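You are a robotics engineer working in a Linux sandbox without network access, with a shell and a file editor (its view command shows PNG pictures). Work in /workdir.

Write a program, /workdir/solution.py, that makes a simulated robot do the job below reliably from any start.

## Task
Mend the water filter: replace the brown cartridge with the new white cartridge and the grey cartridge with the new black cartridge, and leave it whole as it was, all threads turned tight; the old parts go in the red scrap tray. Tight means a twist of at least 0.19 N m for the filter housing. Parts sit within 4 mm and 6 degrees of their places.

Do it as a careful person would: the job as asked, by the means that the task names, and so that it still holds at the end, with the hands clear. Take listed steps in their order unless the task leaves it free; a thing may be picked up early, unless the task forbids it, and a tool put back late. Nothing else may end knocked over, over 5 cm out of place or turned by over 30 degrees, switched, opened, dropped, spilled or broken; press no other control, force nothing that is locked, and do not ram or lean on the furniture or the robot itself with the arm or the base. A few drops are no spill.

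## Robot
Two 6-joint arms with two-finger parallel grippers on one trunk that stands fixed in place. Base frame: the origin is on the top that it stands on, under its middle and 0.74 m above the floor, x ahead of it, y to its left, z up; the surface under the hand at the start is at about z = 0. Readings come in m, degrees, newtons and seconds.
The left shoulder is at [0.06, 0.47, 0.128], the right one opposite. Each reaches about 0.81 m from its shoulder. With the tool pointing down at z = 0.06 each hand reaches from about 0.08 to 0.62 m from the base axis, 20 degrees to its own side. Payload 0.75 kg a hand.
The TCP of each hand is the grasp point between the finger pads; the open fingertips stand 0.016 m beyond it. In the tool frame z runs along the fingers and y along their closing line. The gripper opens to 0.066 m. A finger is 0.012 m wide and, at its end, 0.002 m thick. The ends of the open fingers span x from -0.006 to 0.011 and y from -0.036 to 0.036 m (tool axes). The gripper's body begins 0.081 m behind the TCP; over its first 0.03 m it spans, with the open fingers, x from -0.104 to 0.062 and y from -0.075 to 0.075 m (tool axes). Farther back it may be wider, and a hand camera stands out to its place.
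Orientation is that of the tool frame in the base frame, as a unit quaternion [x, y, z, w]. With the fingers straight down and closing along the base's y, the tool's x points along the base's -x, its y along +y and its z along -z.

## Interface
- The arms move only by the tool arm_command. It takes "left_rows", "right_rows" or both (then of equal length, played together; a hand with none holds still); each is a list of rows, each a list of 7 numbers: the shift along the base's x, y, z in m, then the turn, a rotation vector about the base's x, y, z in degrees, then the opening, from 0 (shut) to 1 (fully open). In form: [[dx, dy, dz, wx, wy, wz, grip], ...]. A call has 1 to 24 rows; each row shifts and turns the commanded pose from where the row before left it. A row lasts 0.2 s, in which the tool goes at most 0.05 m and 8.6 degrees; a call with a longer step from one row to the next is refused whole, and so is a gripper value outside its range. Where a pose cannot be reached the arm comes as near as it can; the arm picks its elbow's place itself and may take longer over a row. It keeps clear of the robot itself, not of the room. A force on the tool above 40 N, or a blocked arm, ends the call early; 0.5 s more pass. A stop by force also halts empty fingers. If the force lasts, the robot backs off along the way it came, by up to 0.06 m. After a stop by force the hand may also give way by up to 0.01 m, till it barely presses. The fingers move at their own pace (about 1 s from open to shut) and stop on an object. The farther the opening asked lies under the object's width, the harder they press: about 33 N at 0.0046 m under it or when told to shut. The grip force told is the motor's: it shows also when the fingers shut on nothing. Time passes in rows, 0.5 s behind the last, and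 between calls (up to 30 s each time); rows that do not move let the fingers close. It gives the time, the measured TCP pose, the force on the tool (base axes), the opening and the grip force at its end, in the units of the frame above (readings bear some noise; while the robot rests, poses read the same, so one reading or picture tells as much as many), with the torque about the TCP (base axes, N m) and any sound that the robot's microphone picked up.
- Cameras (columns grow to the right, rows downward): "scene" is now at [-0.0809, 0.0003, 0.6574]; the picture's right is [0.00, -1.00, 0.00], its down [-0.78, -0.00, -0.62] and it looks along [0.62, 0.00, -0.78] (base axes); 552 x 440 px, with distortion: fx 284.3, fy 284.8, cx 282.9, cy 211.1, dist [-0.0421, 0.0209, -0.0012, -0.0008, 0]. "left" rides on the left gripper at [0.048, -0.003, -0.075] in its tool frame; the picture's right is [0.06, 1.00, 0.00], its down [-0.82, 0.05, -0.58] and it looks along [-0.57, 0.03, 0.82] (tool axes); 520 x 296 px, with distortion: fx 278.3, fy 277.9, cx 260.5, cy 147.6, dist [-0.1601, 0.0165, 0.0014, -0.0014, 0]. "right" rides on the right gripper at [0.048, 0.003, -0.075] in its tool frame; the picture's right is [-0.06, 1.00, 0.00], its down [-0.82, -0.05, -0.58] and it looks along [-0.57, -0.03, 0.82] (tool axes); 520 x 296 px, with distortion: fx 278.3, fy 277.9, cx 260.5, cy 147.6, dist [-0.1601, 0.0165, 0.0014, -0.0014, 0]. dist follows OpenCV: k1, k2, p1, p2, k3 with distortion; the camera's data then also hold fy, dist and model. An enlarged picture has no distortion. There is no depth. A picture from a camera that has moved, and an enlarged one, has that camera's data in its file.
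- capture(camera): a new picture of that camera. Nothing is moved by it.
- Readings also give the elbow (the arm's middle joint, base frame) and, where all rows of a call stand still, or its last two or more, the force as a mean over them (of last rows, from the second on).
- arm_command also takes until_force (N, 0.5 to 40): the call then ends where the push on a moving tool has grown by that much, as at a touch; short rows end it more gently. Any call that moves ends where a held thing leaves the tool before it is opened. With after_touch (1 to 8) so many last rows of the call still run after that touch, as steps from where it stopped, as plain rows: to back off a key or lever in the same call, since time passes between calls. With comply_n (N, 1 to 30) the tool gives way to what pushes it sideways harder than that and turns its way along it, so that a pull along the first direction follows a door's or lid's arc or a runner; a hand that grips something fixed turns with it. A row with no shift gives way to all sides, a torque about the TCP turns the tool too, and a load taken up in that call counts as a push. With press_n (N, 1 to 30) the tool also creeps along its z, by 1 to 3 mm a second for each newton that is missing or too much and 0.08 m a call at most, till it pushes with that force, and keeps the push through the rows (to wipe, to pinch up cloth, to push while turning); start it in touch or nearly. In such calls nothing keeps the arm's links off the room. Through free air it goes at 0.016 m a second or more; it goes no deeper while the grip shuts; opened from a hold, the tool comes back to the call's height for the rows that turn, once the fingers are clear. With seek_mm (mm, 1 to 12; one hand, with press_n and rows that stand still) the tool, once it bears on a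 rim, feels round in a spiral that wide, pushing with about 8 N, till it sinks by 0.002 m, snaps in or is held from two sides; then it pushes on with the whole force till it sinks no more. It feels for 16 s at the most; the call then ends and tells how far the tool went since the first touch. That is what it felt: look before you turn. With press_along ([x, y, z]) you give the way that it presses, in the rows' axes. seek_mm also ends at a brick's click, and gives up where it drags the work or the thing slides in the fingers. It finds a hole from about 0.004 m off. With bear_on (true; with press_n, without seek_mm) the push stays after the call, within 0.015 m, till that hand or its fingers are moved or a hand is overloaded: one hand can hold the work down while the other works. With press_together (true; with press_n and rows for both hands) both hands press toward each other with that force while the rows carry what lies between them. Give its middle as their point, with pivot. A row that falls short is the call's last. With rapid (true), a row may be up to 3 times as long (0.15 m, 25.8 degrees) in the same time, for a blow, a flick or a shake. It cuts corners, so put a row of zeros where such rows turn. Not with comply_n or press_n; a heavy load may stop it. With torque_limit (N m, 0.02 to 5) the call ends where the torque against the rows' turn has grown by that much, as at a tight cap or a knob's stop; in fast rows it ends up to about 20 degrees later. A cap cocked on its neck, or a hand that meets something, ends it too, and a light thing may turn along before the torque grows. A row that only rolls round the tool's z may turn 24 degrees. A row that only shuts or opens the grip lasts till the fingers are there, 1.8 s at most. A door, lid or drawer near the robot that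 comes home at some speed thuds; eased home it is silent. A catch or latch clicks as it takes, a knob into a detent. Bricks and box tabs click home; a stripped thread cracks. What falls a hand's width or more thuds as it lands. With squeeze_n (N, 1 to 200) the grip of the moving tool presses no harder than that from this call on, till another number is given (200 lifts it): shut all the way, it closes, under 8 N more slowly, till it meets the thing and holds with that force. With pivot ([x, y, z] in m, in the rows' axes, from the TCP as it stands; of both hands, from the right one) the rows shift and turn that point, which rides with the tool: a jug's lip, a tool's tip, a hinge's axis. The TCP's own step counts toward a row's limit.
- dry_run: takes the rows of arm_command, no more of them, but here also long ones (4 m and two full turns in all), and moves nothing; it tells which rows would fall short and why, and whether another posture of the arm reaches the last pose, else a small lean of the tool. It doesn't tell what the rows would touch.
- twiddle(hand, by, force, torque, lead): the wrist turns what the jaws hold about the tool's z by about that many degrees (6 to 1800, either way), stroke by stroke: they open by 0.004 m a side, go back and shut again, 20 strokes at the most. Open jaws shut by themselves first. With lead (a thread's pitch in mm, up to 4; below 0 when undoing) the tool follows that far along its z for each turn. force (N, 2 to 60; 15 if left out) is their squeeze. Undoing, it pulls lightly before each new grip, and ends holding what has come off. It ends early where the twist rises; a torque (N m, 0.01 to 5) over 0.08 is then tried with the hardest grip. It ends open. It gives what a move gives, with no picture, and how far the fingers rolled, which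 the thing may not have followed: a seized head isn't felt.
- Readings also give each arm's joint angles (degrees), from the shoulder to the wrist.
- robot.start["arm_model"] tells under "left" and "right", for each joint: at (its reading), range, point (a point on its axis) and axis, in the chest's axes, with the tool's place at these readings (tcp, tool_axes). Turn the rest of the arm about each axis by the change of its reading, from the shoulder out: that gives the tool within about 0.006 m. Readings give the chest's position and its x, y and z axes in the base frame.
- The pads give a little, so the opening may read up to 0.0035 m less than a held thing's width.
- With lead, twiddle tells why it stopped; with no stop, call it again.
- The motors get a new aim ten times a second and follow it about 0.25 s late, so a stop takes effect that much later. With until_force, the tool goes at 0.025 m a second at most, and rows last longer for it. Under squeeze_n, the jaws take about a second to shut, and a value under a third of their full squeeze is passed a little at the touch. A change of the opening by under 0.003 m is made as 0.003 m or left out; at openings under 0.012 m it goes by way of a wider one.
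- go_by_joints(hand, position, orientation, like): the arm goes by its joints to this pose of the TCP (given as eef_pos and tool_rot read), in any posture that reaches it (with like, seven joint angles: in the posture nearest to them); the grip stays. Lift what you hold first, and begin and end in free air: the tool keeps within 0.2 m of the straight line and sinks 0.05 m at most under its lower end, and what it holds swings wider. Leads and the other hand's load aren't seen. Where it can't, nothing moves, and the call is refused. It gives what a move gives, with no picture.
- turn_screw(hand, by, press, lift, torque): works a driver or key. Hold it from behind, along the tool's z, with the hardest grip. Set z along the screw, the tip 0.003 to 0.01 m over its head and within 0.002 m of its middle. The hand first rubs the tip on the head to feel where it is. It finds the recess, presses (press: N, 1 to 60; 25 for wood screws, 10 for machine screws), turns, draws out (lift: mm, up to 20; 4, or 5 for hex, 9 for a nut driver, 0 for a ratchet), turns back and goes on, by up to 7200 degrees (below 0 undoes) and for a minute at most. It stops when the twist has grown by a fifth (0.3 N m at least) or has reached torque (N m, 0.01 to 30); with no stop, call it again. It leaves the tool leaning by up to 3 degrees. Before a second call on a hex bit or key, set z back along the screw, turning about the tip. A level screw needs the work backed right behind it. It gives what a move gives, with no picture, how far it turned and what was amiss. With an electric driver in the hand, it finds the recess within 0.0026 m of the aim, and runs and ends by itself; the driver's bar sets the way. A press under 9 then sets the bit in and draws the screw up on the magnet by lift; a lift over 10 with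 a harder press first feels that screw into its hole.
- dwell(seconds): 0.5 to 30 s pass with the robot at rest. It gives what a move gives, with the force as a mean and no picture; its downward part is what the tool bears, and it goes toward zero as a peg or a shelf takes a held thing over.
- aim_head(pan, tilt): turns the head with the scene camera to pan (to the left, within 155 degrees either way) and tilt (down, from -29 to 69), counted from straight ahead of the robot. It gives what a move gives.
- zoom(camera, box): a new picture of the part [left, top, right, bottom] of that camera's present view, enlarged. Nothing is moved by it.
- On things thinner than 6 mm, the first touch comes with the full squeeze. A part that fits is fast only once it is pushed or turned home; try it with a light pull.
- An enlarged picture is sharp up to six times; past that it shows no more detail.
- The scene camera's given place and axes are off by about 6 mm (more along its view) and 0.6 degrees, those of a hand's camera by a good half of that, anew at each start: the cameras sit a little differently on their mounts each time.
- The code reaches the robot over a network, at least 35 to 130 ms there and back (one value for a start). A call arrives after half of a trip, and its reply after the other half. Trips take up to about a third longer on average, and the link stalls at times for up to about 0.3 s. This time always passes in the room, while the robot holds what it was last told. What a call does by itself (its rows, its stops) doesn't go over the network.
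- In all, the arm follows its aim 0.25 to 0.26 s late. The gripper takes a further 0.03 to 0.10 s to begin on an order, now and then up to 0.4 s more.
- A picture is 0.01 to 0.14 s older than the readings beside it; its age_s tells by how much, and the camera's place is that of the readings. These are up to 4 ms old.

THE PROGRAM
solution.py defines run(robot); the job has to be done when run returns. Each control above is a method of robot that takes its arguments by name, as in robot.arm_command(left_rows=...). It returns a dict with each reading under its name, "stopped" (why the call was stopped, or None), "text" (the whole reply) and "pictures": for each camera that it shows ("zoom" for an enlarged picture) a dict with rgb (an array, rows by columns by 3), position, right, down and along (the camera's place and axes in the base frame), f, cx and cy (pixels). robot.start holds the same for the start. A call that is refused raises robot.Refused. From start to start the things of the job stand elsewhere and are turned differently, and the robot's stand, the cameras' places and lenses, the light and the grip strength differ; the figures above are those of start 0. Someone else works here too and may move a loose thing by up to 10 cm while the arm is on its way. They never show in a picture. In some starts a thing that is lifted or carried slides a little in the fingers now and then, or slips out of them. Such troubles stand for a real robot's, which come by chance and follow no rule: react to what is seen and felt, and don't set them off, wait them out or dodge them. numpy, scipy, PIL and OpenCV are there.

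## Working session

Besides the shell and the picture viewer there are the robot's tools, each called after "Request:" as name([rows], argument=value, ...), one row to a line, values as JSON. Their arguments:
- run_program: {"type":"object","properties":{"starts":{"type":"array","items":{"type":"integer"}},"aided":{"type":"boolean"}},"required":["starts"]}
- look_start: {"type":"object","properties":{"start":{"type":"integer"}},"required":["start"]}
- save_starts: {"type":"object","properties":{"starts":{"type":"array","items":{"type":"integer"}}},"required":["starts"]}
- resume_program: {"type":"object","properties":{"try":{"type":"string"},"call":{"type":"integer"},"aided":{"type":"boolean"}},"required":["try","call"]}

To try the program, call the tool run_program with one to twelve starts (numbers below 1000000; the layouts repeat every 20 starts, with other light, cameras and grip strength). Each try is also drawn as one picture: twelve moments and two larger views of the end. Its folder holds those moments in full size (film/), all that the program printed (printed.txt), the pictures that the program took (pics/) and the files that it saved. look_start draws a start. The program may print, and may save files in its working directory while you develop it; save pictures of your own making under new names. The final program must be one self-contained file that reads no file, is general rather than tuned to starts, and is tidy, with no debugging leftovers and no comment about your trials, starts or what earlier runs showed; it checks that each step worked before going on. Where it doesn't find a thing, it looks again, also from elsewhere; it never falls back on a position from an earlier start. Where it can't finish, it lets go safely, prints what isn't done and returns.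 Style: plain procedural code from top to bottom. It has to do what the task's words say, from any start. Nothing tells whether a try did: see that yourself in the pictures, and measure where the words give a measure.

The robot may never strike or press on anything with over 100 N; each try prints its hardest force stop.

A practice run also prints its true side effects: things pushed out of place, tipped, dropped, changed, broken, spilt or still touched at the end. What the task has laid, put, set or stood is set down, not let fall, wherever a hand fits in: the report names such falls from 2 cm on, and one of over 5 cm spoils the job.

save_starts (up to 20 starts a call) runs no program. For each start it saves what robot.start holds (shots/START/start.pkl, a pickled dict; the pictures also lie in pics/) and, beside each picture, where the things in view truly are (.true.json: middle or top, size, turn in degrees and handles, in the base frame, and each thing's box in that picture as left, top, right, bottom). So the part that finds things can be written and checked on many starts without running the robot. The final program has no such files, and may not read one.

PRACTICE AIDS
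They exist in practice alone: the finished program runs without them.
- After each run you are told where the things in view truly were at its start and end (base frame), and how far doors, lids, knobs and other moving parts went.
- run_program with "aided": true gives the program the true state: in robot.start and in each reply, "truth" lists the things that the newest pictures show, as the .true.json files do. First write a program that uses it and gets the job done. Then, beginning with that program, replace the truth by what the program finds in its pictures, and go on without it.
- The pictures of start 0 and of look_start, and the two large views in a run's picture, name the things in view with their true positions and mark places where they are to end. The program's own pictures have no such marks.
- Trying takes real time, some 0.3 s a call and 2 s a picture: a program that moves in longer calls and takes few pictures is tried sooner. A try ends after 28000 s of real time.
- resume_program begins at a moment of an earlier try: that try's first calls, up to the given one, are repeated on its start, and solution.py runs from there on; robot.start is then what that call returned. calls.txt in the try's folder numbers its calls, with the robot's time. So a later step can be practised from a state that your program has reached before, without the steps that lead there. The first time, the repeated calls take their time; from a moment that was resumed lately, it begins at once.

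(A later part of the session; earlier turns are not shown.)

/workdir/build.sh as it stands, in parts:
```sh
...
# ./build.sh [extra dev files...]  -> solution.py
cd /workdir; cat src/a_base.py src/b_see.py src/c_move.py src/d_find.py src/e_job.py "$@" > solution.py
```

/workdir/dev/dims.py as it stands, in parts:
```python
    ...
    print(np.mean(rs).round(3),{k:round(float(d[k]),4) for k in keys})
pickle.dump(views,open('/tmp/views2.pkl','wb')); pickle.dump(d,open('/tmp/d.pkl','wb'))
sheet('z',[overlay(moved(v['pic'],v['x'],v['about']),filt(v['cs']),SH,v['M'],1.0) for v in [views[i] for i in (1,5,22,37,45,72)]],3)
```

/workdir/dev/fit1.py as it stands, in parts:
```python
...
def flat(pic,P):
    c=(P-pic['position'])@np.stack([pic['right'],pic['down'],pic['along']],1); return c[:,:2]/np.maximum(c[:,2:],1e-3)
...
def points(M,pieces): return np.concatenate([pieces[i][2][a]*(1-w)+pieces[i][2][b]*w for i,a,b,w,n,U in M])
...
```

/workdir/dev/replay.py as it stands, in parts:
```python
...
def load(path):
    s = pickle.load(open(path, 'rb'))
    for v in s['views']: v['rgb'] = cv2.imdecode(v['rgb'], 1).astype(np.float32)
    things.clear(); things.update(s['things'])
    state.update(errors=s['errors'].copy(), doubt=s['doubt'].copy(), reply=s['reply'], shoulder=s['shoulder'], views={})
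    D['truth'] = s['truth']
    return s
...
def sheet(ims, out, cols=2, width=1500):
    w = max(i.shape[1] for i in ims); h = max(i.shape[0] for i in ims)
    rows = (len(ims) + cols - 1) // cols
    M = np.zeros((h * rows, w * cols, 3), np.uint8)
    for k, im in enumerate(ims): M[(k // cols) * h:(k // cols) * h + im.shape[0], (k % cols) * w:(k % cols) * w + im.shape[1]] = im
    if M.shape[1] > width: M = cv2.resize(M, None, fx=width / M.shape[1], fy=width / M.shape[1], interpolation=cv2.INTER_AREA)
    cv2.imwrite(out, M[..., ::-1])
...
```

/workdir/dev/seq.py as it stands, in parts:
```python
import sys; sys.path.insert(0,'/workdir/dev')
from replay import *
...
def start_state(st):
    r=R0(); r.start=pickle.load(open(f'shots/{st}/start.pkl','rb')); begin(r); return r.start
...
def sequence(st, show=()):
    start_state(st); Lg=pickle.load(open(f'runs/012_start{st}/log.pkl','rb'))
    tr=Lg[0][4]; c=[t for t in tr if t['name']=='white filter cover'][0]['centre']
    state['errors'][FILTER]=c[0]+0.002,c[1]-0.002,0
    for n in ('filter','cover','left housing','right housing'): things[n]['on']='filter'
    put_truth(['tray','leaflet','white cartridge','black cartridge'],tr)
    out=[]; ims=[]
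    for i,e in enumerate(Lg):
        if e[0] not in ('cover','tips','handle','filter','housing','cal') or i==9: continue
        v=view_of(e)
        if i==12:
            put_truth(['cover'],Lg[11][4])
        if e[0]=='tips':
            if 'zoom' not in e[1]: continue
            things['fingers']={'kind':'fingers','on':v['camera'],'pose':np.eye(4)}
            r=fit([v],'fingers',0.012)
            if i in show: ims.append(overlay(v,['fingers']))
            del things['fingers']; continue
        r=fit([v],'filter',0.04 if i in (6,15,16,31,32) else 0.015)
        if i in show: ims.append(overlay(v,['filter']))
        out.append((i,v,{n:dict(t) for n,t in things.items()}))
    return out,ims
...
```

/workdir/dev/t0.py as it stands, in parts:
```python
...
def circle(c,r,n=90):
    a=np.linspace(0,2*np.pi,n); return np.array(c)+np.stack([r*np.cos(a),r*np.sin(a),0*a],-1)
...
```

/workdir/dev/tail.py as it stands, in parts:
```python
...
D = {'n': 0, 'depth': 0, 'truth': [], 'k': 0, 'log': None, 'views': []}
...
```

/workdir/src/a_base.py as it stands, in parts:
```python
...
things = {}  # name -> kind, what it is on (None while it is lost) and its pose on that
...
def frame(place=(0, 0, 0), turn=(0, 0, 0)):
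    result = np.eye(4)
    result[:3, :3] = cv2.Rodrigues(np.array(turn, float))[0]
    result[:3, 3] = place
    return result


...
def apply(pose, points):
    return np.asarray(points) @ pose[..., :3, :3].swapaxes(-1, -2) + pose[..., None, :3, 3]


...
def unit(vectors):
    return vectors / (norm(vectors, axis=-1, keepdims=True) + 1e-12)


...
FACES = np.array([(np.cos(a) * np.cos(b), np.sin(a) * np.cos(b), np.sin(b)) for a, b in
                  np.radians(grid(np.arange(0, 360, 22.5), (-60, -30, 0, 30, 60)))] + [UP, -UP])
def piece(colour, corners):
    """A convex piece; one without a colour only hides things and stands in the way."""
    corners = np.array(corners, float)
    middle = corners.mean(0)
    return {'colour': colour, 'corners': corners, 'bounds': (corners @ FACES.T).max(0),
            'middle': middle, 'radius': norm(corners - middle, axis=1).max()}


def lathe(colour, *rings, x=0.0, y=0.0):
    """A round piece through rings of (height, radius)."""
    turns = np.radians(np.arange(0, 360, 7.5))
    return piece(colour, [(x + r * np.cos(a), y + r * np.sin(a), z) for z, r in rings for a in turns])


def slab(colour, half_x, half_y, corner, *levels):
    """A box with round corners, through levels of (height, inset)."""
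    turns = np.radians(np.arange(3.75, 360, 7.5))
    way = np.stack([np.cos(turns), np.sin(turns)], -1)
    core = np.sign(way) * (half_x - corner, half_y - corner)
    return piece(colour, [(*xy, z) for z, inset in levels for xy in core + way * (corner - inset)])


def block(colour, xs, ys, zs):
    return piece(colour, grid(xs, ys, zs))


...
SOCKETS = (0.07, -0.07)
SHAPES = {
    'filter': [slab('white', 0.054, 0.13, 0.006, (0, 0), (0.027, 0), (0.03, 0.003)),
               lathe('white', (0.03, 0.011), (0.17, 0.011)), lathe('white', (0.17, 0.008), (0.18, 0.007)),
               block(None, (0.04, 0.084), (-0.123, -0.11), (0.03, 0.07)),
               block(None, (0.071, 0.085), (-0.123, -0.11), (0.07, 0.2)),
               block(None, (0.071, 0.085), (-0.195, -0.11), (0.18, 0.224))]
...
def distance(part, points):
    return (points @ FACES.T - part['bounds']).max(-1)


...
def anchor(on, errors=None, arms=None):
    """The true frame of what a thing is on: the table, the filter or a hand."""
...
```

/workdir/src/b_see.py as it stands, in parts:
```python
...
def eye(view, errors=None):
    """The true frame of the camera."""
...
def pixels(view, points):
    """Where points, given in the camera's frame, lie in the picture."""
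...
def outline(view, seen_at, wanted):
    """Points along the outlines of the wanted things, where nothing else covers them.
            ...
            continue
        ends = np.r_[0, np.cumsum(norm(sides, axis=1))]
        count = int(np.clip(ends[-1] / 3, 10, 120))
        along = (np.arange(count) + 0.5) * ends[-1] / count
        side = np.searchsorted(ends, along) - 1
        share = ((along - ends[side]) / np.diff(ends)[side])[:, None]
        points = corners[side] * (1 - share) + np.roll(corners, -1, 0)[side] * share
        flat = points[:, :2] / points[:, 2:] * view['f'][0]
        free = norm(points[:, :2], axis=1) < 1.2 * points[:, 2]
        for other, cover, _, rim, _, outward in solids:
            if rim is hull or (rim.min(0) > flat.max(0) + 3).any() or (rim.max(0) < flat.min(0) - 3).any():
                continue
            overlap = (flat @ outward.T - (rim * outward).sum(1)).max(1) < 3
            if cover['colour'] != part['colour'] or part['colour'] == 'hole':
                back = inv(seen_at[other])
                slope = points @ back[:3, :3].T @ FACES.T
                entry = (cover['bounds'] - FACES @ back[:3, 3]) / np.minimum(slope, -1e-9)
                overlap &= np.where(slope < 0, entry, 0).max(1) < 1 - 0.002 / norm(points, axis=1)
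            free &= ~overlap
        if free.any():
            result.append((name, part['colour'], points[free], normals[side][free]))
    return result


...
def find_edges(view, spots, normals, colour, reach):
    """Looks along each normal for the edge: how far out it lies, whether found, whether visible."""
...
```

View /workdir/pics/z.png

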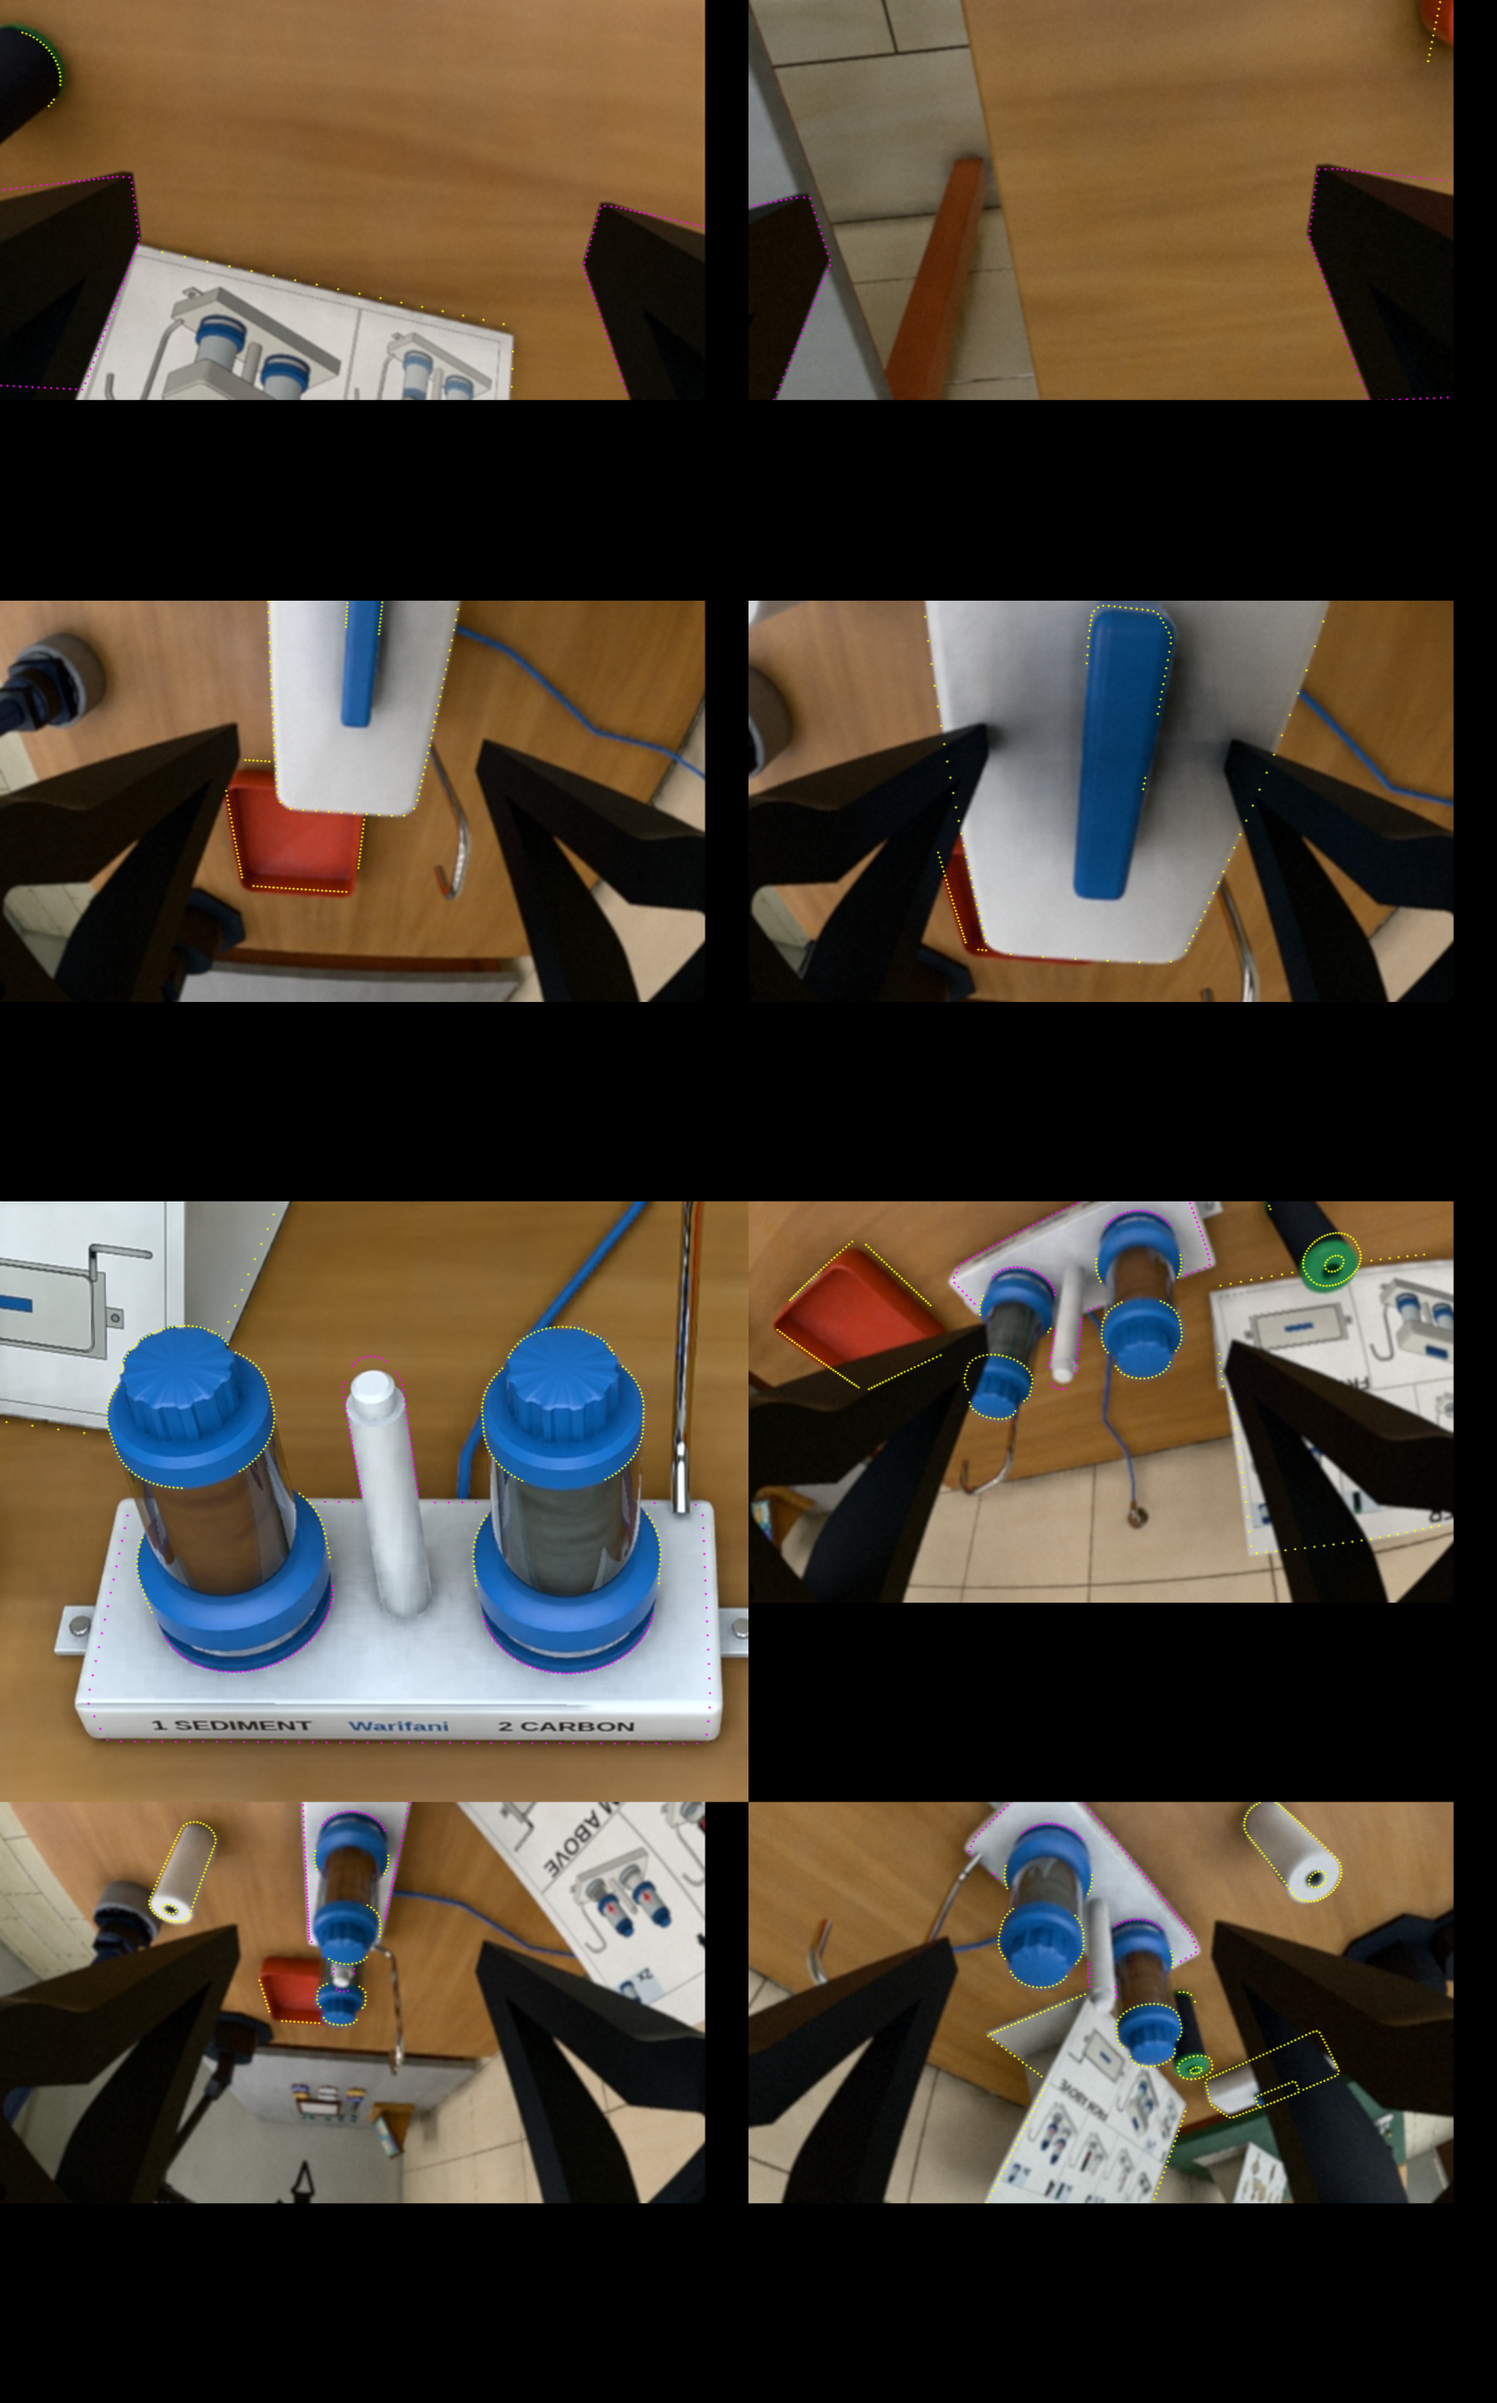

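```bash
cd /workdir && python3 - <<'EOF'
p='src/b_see.py'; s=open(p).read()
old=s[s.index("        free = norm(points[:, :2], axis=1) < 1.2 * points[:, 2]\n"):s.index("        if free.any():\n            result.append((name, part['colour'], points[free]")]
new='''        nearest, alike = np.full(count, np.inf), np.zeros(count, bool)
        for other, cover, _, rim, _, outward in solids:
            if rim is hull or (rim.min(0) > flat.max(0) + 3).any() or (rim.max(0) < flat.min(0) - 3).any():
                continue
            back = inv(seen_at[other])
            slope = points @ back[:3, :3].T @ FACES.T
            entry = np.where(slope < 0, (cover['bounds'] - FACES @ back[:3, 3]) / np.minimum(slope, -1e-9), 0).max(1)
            in_front = ((flat @ outward.T - (rim * outward).sum(1)).max(1) < 3) & (entry < nearest)
            nearest[in_front], alike[in_front] = entry[in_front], cover['colour'] == part['colour']
        free = ~alike & (nearest > 1 - 0.002 / points[:, 2]) & (norm(points[:, :2], axis=1) < 1.2 * points[:, 2])
'''
s=s.replace(old,new)
open(p,'w').write(s)
EOF
cat > dev/dims2.py <<'EOF'
import sys; sys.path.insert(0,'/workdir/dev')
from seq import *
import replay, io
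D['log']=io.StringIO()
def shapes(d):
    def fil(top,r,r0=0): return [(top-r*(1-np.sin(a)), r*(1-np.cos(a))) for a in np.radians((0,30,60,90))]
    def cart(body,caps=None):
        ends=[lathe('hole',(z,d['hole'])) for z in (0,0.12)]
        if caps: return ends+[lathe(caps,(0,d['kr0']),(d['kh'],d['kr'])),lathe(body,(d['kh'],0.0215),(0.12-d['kh'],0.0215)),lathe(caps,(0.12-d['kh'],d['kr']),(0.12,d['kr0']))]
        return ends+[lathe(body,(0,d['wr0']),(0.002,d['wr']),(0.118,d['wr']),(0.12,d['wr0']))]
    S=dict(SHAPES)
    S['filter']=[slab('white',d['bx'],d['by'],d['bc'],(0,d['bf0']),(0.003,0),(0.027,0),(0.03,d['bf'])),lathe('white',(0.03,d['pr']),(d['pz'],d['pr'])),lathe('white',(d['pz'],d['gr']),(d['gz'],d['gr2']))]+SHAPES['filter'][3:6]+[lathe('blue',(0.0303,d['rr']),(0.036,d['rr']),y=y) for y in SOCKETS]+SHAPES['filter'][8:]
    S['cover']=[slab('white',d['cx'],d['cy'],d['cc'],(d['c0'],0),*fil(d['cz'],d['cf'])),slab('blue',d['hx'],d['hy'],d['hc'],(d['cz'],0),*fil(d['hz'],d['hf']))]
    S['housing']=[lathe('blue',(0,d['o1']),(d['oz1'],d['o1']),(0.026,0.03)),SHAPES['housing'][1],lathe('blue',(d['oz2'],d['o2']),(d['oz3'],d['o2']),(0.116,0.027)),lathe('blue',(0.116,d['o3']),(0.134,d['o3']))]
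    S['white']=cart('white'); S['black']=cart(None,'green')
    S['tray']=[slab('red',d['tx'],d['ty'],d['tc'],(0,d['tf']),(0.01,d['tf2']),(d['tz'],0))]
    S['leaflet']=[piece('white',[(x,y,z) for x,z in ((d['l0'],0),(d['l1'],d['lz'])) for y in (-d['ly'],d['ly'])]),block('white',(-0.09,d['l2']),(-d['ly2'],d['ly2']),(0,0.002))]
    return S
d=dict(bx=.054,by=.135,bc=.006,bf=.003,bf0=0.001,pr=.011,pz=.168,gr=.008,gz=.176,gr2=.007,rr=.0376,cx=.049,cy=.119,cc=.012,c0=0,cz=.053,cf=.008,hx=.008,hy=.04,hc=.003,hz=.072,hf=.003,
 o1=.039,oz1=.0175,o2=.0302,oz2=.1006,oz3=.1117,o3=.0201,hole=.0075,kr0=.0215,kr=.0223,kh=.008,wr0=.021,wr=.022,tx=.085,ty=.1,tc=.012,tf=.003,tf2=.002,tz=.04,l0=-.0965,l1=.056,lz=.265,ly=.21,l2=.0965,ly2=.21)
if os.path.exists('/tmp/d.pkl'): d.update(pickle.load(open('/tmp/d.pkl','rb')))
SHAPES.update(shapes(d))
if not os.path.exists('/tmp/V.pkl'):
    V=[]
    for st in (0,5,8,12,18,19):
        out,_=sequence(st); tr=pickle.load(open(f'runs/012_start{st}/log.pkl','rb'))[0][4]
        c=[t for t in tr if t['name']=='white filter cover'][0]['centre']; Tf=frame((c[0],c[1],0))
        for i,v,th in out:
            if i>=15 and i%2: continue
            E=Tf@inv(anchor('filter'))@eye(v)
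            world={n:(Tf@t['pose'] if t['on']=='filter' else t['pose']) for n,t in th.items() if t['on'] and n!='robot'}
            V.append(dict(st=st,i=i,v=dict(v,rgb=v['rgb'].astype(np.uint8)),E=E,world=world,x=np.zeros(6)))
    pickle.dump(V,open('/tmp/V.pkl','wb'))
V=pickle.load(open('/tmp/V.pkl','rb')); start_state(0)
keys=list(d); d0=dict(d)
def undist(v,px):
    K=np.array([[v['f'][0],0,v['centre'][0]],[0,v['f'][1],v['centre'][1]],[0,0,1]])
    return cv2.undistortPointsIter(px.reshape(-1,1,2),K,np.array(v['dist'],float),None,None,(cv2.TERM_CRITERIA_COUNT,30,0)).reshape(-1,2)*v['f'][0]
def marks_of(w,reach):
    v=dict(w['v'],rgb=w['v']['rgb'].astype(np.float32)); back=inv(w['E']@frame(*w['x'].reshape(2,3))); seen={n:back@P for n,P in w['world'].items()}; M=[]
    for n,colour,pts,nr in outline(v,seen,list(seen)):
        loc=apply(inv(seen[n]),pts); parts=SHAPES[things[n]['kind']]
        j=min([j for j,p in enumerate(parts) if p['colour']==colour],key=lambda j:np.abs(distance(parts[j],loc)).mean())
        sc=v['f'][0]/pts[:,2].mean(); sp=pixels(v,pts); off,found,_=find_edges(v,sp,nr,colour,int(np.clip(reach*sc,3,16)))
        if found.any(): M.append((n,j,nr[found],undist(v,(sp+off[:,None]*nr)[found]),np.hypot(.5,.0003*sc),sc))
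    return M
def res(w,M,x,S,only=None):
    back=inv(w['E']@frame(*x.reshape(2,3))); out=[]
    for n,j,nr,e,noise,sc in M:
        c=apply(back@w['world'][n],S[things[n]['kind']][j]['corners']); fl=c[:,:2]/c[:,2:]*w['v']['f'][0]
        h=fl[cv2.convexHull(fl.astype(np.float32),returnPoints=False)[:,0]]; N=unit((np.roll(h,-1,0)-h)[:,::-1]*(1,-1))
        out.append(-(e@N.T-(h*N).sum(1)).max(1)/noise)
    return np.concatenate(out)
for it,reach in enumerate(eval(sys.argv[1])):
    SHAPES.update(shapes(d)); Sk=[shapes({**d,k:d[k]+2e-5}) for k in keys]; A=np.zeros((len(keys),)*2); b=np.zeros(len(keys)); st={}
    W0=np.diag(1/np.repeat([.003,.008],3)**2)
    for w in V:
        for rep in range(2):
            M=marks_of(w,reach)
            r=res(w,M,w['x'],SHAPES); J=np.stack([(res(w,M,w['x']+1e-5*o,SHAPES)-r)/1e-5 for o in np.eye(6)],1)
            wt=1/(1+(r/(reach/.002))**2)*np.concatenate([np.full(len(m[3]),0.1 if m[0] in('leaflet','tray') else 1) for m in M]); Hi=inv(J.T@(J*wt[:,None])+W0)
            if rep==0: w['x']=w['x']-Hi@(J.T@(wt*r)+W0@w['x'])
        K=np.zeros((len(r),len(keys))); at=0
        for m in M:
            sl=slice(at,at+len(m[3])); at+=len(m[3]); kind=things[m[0]]['kind']
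            st.setdefault((kind,m[1]),[]).extend(r[sl]*m[4]/m[5]*1000)
            for q,S in enumerate(Sk):
                if np.abs(S[kind][m[1]]['corners']-SHAPES[kind][m[1]]['corners']).max()>0: K[sl,q]=(res(w,[m],w['x'],S)-r[sl])/2e-5
        C=J.T@(K*wt[:,None]); A+=K.T@(K*wt[:,None])-C.T@Hi@C; b+=K.T@(wt*r)-C.T@Hi@(J.T@(wt*r)+W0@w['x'])
    pri=np.eye(len(keys))/.0007**2
    dd=-np.linalg.solve(A+pri,b)
    for k,e in zip(keys,dd): d[k]=float(d[k]+e)
    print({k:(len(v),np.median(v).round(2).item(),np.median(np.abs(v)).round(2).item()) for k,v in st.items()})
sd=np.sqrt(np.diag(inv(A+1e3*np.eye(len(keys)))))
print({k:(round(d[k]*1000,2),round(float(s*1000),2)) for k,s in zip(keys,sd)})
pickle.dump(d,open('/tmp/d.pkl','wb')); pickle.dump(V,open('/tmp/V.pkl','wb'))
EOF
rm -f /tmp/V.pkl /tmp/d.pkl; time python3 dev/dims2.py "(.005,.004,.003,.002,.002)"
```

```text
{('filter', 0): (5455, -0.06, 0.41), ('filter', 6): (1467, -0.27, 0.37), ('filter', 7): (1462, -0.22, 0.33), ('filter', 8): (606, 0.15, 0.24), ('filter', 9): (698, 0.18, 0.25), ('cover', 0): (2672, 0.7, 0.79), ('cover', 1): (2732, -0.0, 0.31), ('leaflet', 0): (676, 0.68, 1.49), ('leaflet', 1): (523, 1.29, 1.7), ('black', 2): (44, -0.18, 0.52), ('housing', 0): (5647, 0.16, 0.36), ('tray', 0): (3175, 0.57, 1.19), ('white', 2): (3589, -0.6, 0.8), ('filter', 1): (2446, 0.14, 0.25), ('filter', 2): (399, 2.51, 2.51), ('housing', 2): (8581, 0.09, 0.19), ('housing', 3): (3451, 0.15, 0.37), ('black', 1): (690, -0.28, 0.41), ('black', 4): (2033, -0.32, 0.49), ('white', 1): (856, -0.07, 0.31)}
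{('filter', 0): (5477, -0.01, 0.26), ('filter', 6): (1497, -0.15, 0.26), ('filter', 7): (1489, -0.13, 0.23), ('filter', 8): (629, 0.15, 0.23), ('filter', 9): (714, 0.17, 0.23), ('cover', 0): (2659, 0.16, 0.44), ('cover', 1): (2689, -0.07, 0.2), ('leaflet', 0): (661, 0.14, 1.05), ('leaflet', 1): (520, 0.24, 0.8), ('black', 2): (51, 0.22, 0.23), ('housing', 0): (5550, -0.01, 0.28), ('tray', 0): (3183, 0.07, 0.92), ('white', 2): (3608, -0.11, 0.32), ('filter', 1): (2340, -0.0, 0.2), ('filter', 2): (412, -0.02, 0.24), ('housing', 2): (8639, 0.02, 0.15), ('housing', 3): (3370, 0.09, 0.33), ('black', 1): (694, -0.22, 0.34), ('black', 4): (2078, -0.02, 0.21), ('white', 1): (862, -0.04, 0.26)}
{('filter', 0): (5486, -0.01, 0.24), ('filter', 6): (1511, -0.11, 0.22), ('filter', 7): (1503, -0.08, 0.2), ('filter', 8): (628, 0.15, 0.22), ('filter', 9): (716, 0.17, 0.22), ('cover', 0): (2655, 0.15, 0.44), ('cover', 1): (2686, -0.04, 0.16), ('leaflet', 0): (663, -0.03, 0.94), ('leaflet', 1): (521, 0.15, 0.74), ('black', 2): (54, 0.21, 0.23), ('housing', 0): (5441, -0.01, 0.26), ('tray', 0): (3191, -0.02, 0.89), ('white', 2): (3619, -0.04, 0.27), ('filter', 1): (2117, -0.01, 0.18), ('filter', 2): (541, -0.07, 0.12), ('housing', 2): (8628, 0.02, 0.14), ('housing', 3): (3328, 0.07, 0.32), ('black', 1): (701, -0.18, 0.31), ('black', 4): (2080, 0.02, 0.18), ('white', 1): (870, -0.02, 0.24)}
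{('filter', 0): (5483, 0.0, 0.23), ('filter', 6): (1512, -0.08, 0.18), ('filter', 7): (1504, -0.06, 0.17), ('filter', 8): (629, 0.14, 0.21), ('filter', 9): (707, 0.16, 0.21), ('cover', 0): (2650, 0.13, 0.43), ('cover', 1): (2663, -0.06, 0.17), ('leaflet', 0): (659, -0.06, 0.92), ('leaflet', 1): (519, 0.18, 0.8), ('black', 2): (54, 0.22, 0.24), ('housing', 0): (5377, -0.01, 0.24), ('tray', 0): (3186, -0.05, 0.88), ('white', 2): (3620, -0.01, 0.25), ('filter', 1): (2010, -0.02, 0.15), ('filter', 2): (681, -0.01, 0.13), ('housing', 2): (8625, 0.02, 0.13), ('housing', 3): (3313, 0.07, 0.31), ('black', 1): (704, -0.16, 0.28), ('black', 4): (2081, 0.02, 0.18), ('white', 1): (870, 0.01, 0.24)}
{('filter', 0): (5483, 0.0, 0.22), ('filter', 6): (1520, -0.05, 0.16), ('filter', 7): (1509, -0.02, 0.16), ('filter', 8): (633, 0.13, 0.19), ('filter', 9): (703, 0.14, 0.19), ('cover', 0): (2647, 0.12, 0.43), ('cover', 1): (2663, -0.02, 0.14), ('leaflet', 0): (658, -0.1, 0.92), ('leaflet', 1): (519, 0.18, 0.81), ('black', 2): (55, 0.21, 0.21), ('housing', 0): (5354, -0.01, 0.23), ('tray', 0): (3180, -0.04, 0.86), ('white', 2): (3615, 0.0, 0.24), ('filter', 1): (1996, -0.01, 0.14), ('filter', 2): (684, -0.01, 0.12), ('housing', 2): (8627, 0.02, 0.13), ('housing', 3): (3304, 0.06, 0.3), ('black', 1): (707, -0.13, 0.27), ('black', 4): (2081, 0.01, 0.17), ('white', 1): (869, 0.03, 0.24)}
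{'bx': (54.29, 0.02), 'by': (134.48, 0.02), 'bc': (4.57, 0.14), 'bf': (2.29, 0.05), 'bf0': (2.62, 31.62), 'pr': (10.86, 0.01), 'pz': (160.9, 0.15), 'gr': (8.76, 0.52), 'gz': (171.1, 0.09), 'gr2': (7.47, 0.06), 'rr': (38.0, 0.01), 'cx': (49.66, 0.06), 'cy': (119.15, 0.05), 'cc': (14.25, 0.21), 'c0': (2.77, 0.11), 'cz': (51.71, 0.08), 'cf': (9.71, 0.15), 'hx': (7.75, 0.02), 'hy': (39.72, 0.04), 'hc': (4.17, 0.12), 'hz': (72.31, 0.16), 'hf': (3.52, 0.28), 'o1': (38.87, 0.01), 'oz1': (16.67, 0.07), 'o2': (30.13, 0.01), 'oz2': (100.21, 0.03), 'oz3': (110.98, 0.05), 'o3': (19.49, 0.02), 'hole': (7.76, 0.02), 'kr0': (22.17, 0.03), 'kr': (23.28, 0.04), 'kh': (6.33, 0.06), 'wr0': (21.77, 0.04), 'wr': (22.59, 0.01), 'tx': (84.14, 0.22), 'ty': (99.53, 0.37), 'tc': (17.36, 0.9), 'tf': (2.06, 0.34), 'tf2': (0.8, 0.5), 'tz': (39.25, 0.27), 'l0': (-95.6, 0.4), 'l1': (52.46, 0.63), 'lz': (266.51, 0.43), 'ly': (210.02, 0.39), 'l2': (96.6, 0.46), 'ly2': (207.84, 0.26)}
real	2m28.103s
user	2m35.218s
sys	0m0.453s
```

```bash
cd /workdir && cat > /tmp/ov.py <<'EOF'
import sys; sys.argv=['x','()']+sys.argv[1:]
src=open('/workdir/dev/dims2.py').read(); exec(src[:src.index('for it,reach in')])
ims=[]
for a in sys.argv[2:]:
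    st,i=map(int,a.split(':')); w=[w for w in V if w['st']==st and w['i']==i][0]
    v=w['v']; im=cv2.resize(v['rgb'],None,fx=2,fy=2); back=inv(w['E']@frame(*w['x'].reshape(2,3))); seen={n:back@P for n,P in w['world'].items()}
    for n,c,pts,nr in outline(v,seen,list(seen)):
        for u,q in pixels(v,pts): cv2.circle(im,(int((2*u+.5)*8),int((2*q+.5)*8)),8,(255,0,255),-1,cv2.LINE_AA,3)
    ims.append(im)
sheet(ims,'pics/z.png',2,2000)
EOF
python3 /tmp/ov.py 0:1 8:1 5:7 12:6
```

```text
(no output)
```

View /workdir/pics/z.png

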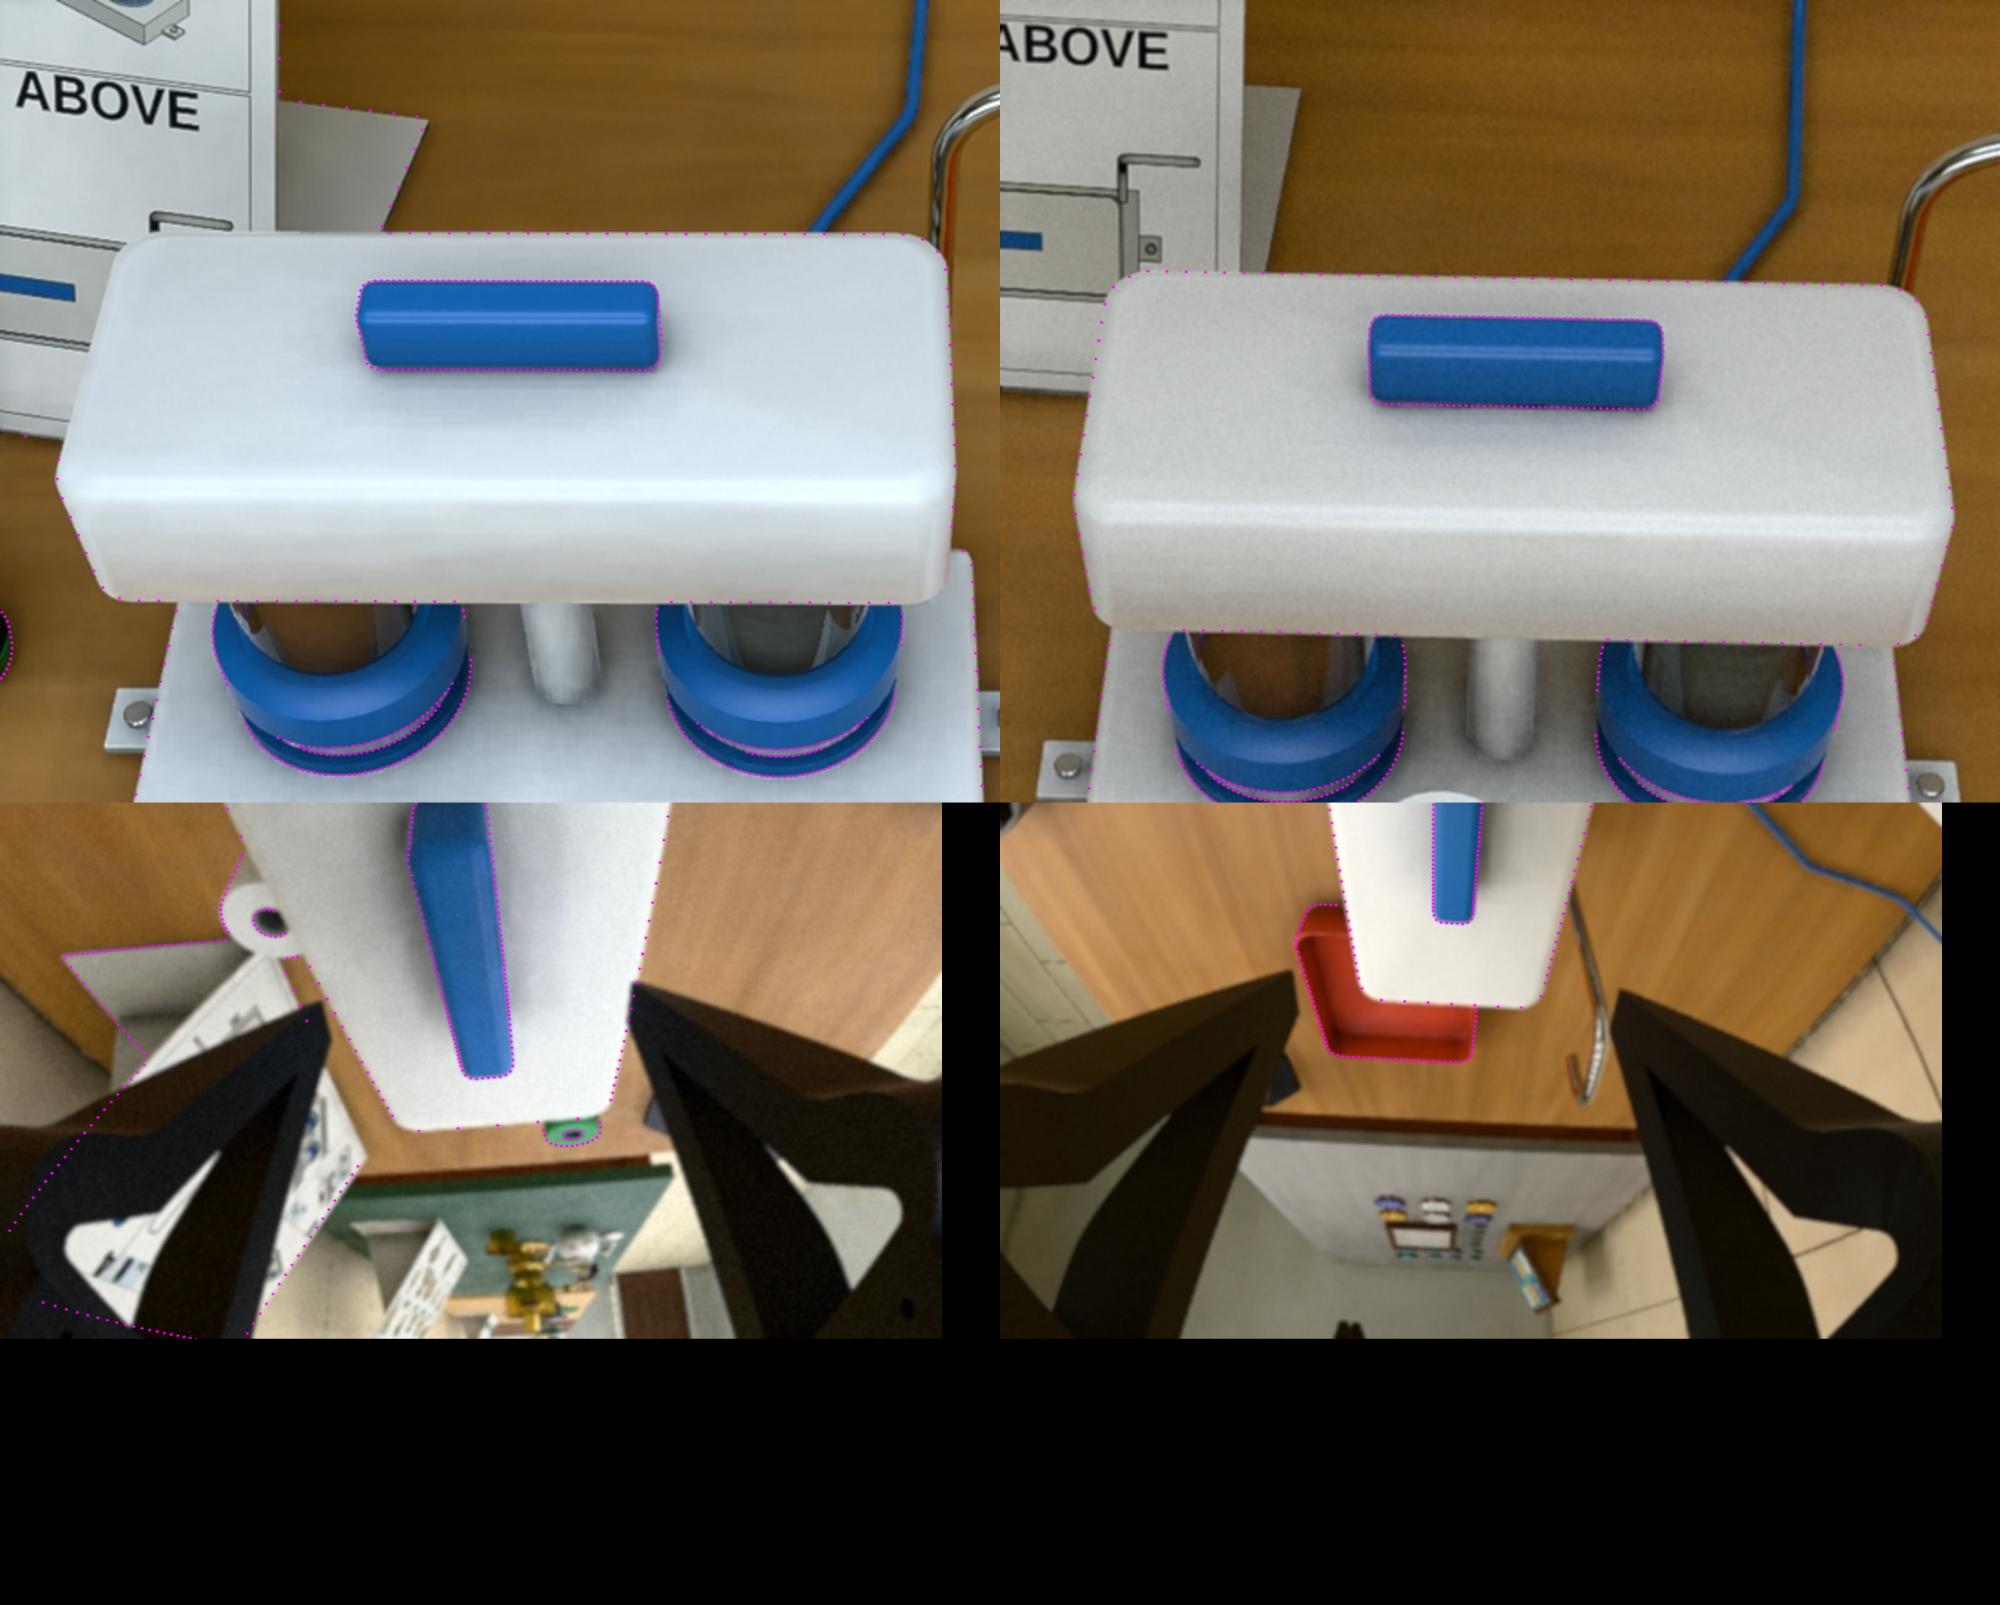

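```bash
cd /workdir && python3 - <<'EOF'
p='dev/dims2.py'; s=open(p).read()
s=s.replace("(d['c0'],0),*fil(d['cz'],d['cf']))","*[(d['c0']-z,i) for z,i in fil(0,d['cf'])],*fil(d['cz'],d['cf']))")
open(p,'w').write(s)
import pickle
d=pickle.load(open('/tmp/d.pkl','rb')); d.update(c0=0.0,cf=0.009,cc=0.011,cx=0.049,cy=0.119); pickle.dump(d,open('/tmp/d.pkl','wb'))
EOF
time python3 dev/dims2.py "(.003,.002,.002)" | tail -2
```

```text
{('filter', 0): (5489, 0.0, 0.22), ('filter', 6): (1524, -0.04, 0.15), ('filter', 7): (1510, -0.01, 0.15), ('filter', 8): (628, 0.13, 0.19), ('filter', 9): (704, 0.13, 0.2), ('cover', 0): (2623, 0.07, 0.49), ('cover', 1): (2660, -0.0, 0.14), ('leaflet', 0): (652, -0.15, 0.9), ('leaflet', 1): (516, 0.16, 0.94), ('black', 2): (54, 0.21, 0.22), ('housing', 0): (5367, -0.01, 0.23), ('tray', 0): (3171, -0.0, 0.8), ('white', 2): (3611, 0.0, 0.24), ('filter', 1): (2017, -0.0, 0.14), ('filter', 2): (708, 0.0, 0.13), ('housing', 2): (8630, 0.01, 0.12), ('housing', 3): (3305, 0.07, 0.3), ('black', 1): (709, -0.12, 0.26), ('black', 4): (2081, 0.01, 0.18), ('white', 1): (870, 0.03, 0.24)}
{'bx': (54.28, 0.02), 'by': (134.5, 0.02), 'bc': (4.58, 0.14), 'bf': (2.2, 0.05), 'bf0': (2.62, 31.62), 'pr': (10.86, 0.01), 'pz': (160.9, 0.14), 'gr': (8.38, 0.71), 'gz': (170.91, 0.08), 'gr2': (7.64, 0.06), 'rr': (38.0, 0.01), 'cx': (49.4, 0.06), 'cy': (119.15, 0.05), 'cc': (13.6, 0.22), 'c0': (-0.65, 0.11), 'cz': (51.37, 0.08), 'cf': (8.94, 0.16), 'hx': (7.76, 0.02), 'hy': (39.79, 0.04), 'hc': (4.19, 0.12), 'hz': (72.23, 0.16), 'hf': (3.89, 0.28), 'o1': (38.88, 0.01), 'oz1': (16.68, 0.07), 'o2': (30.13, 0.01), 'oz2': (100.21, 0.03), 'oz3': (110.99, 0.05), 'o3': (19.5, 0.02), 'hole': (7.76, 0.02), 'kr0': (22.17, 0.03), 'kr': (23.28, 0.04), 'kh': (6.33, 0.06), 'wr0': (21.78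, 0.03), 'wr': (22.59, 0.01), 'tx': (84.14, 0.23), 'ty': (99.6, 0.4), 'tc': (18.65, 0.83), 'tf': (1.9, 0.36), 'tf2': (0.25, 0.45), 'tz': (39.28, 0.29), 'l0': (-95.4, 0.39), 'l1': (52.15, 0.63), 'lz': (266.45, 0.41), 'ly': (210.09, 0.4), 'l2': (96.85, 0.46), 'ly2': (207.55, 0.28)}
real	0m28.261s
user	0m30.472s
sys	0m0.189s
```

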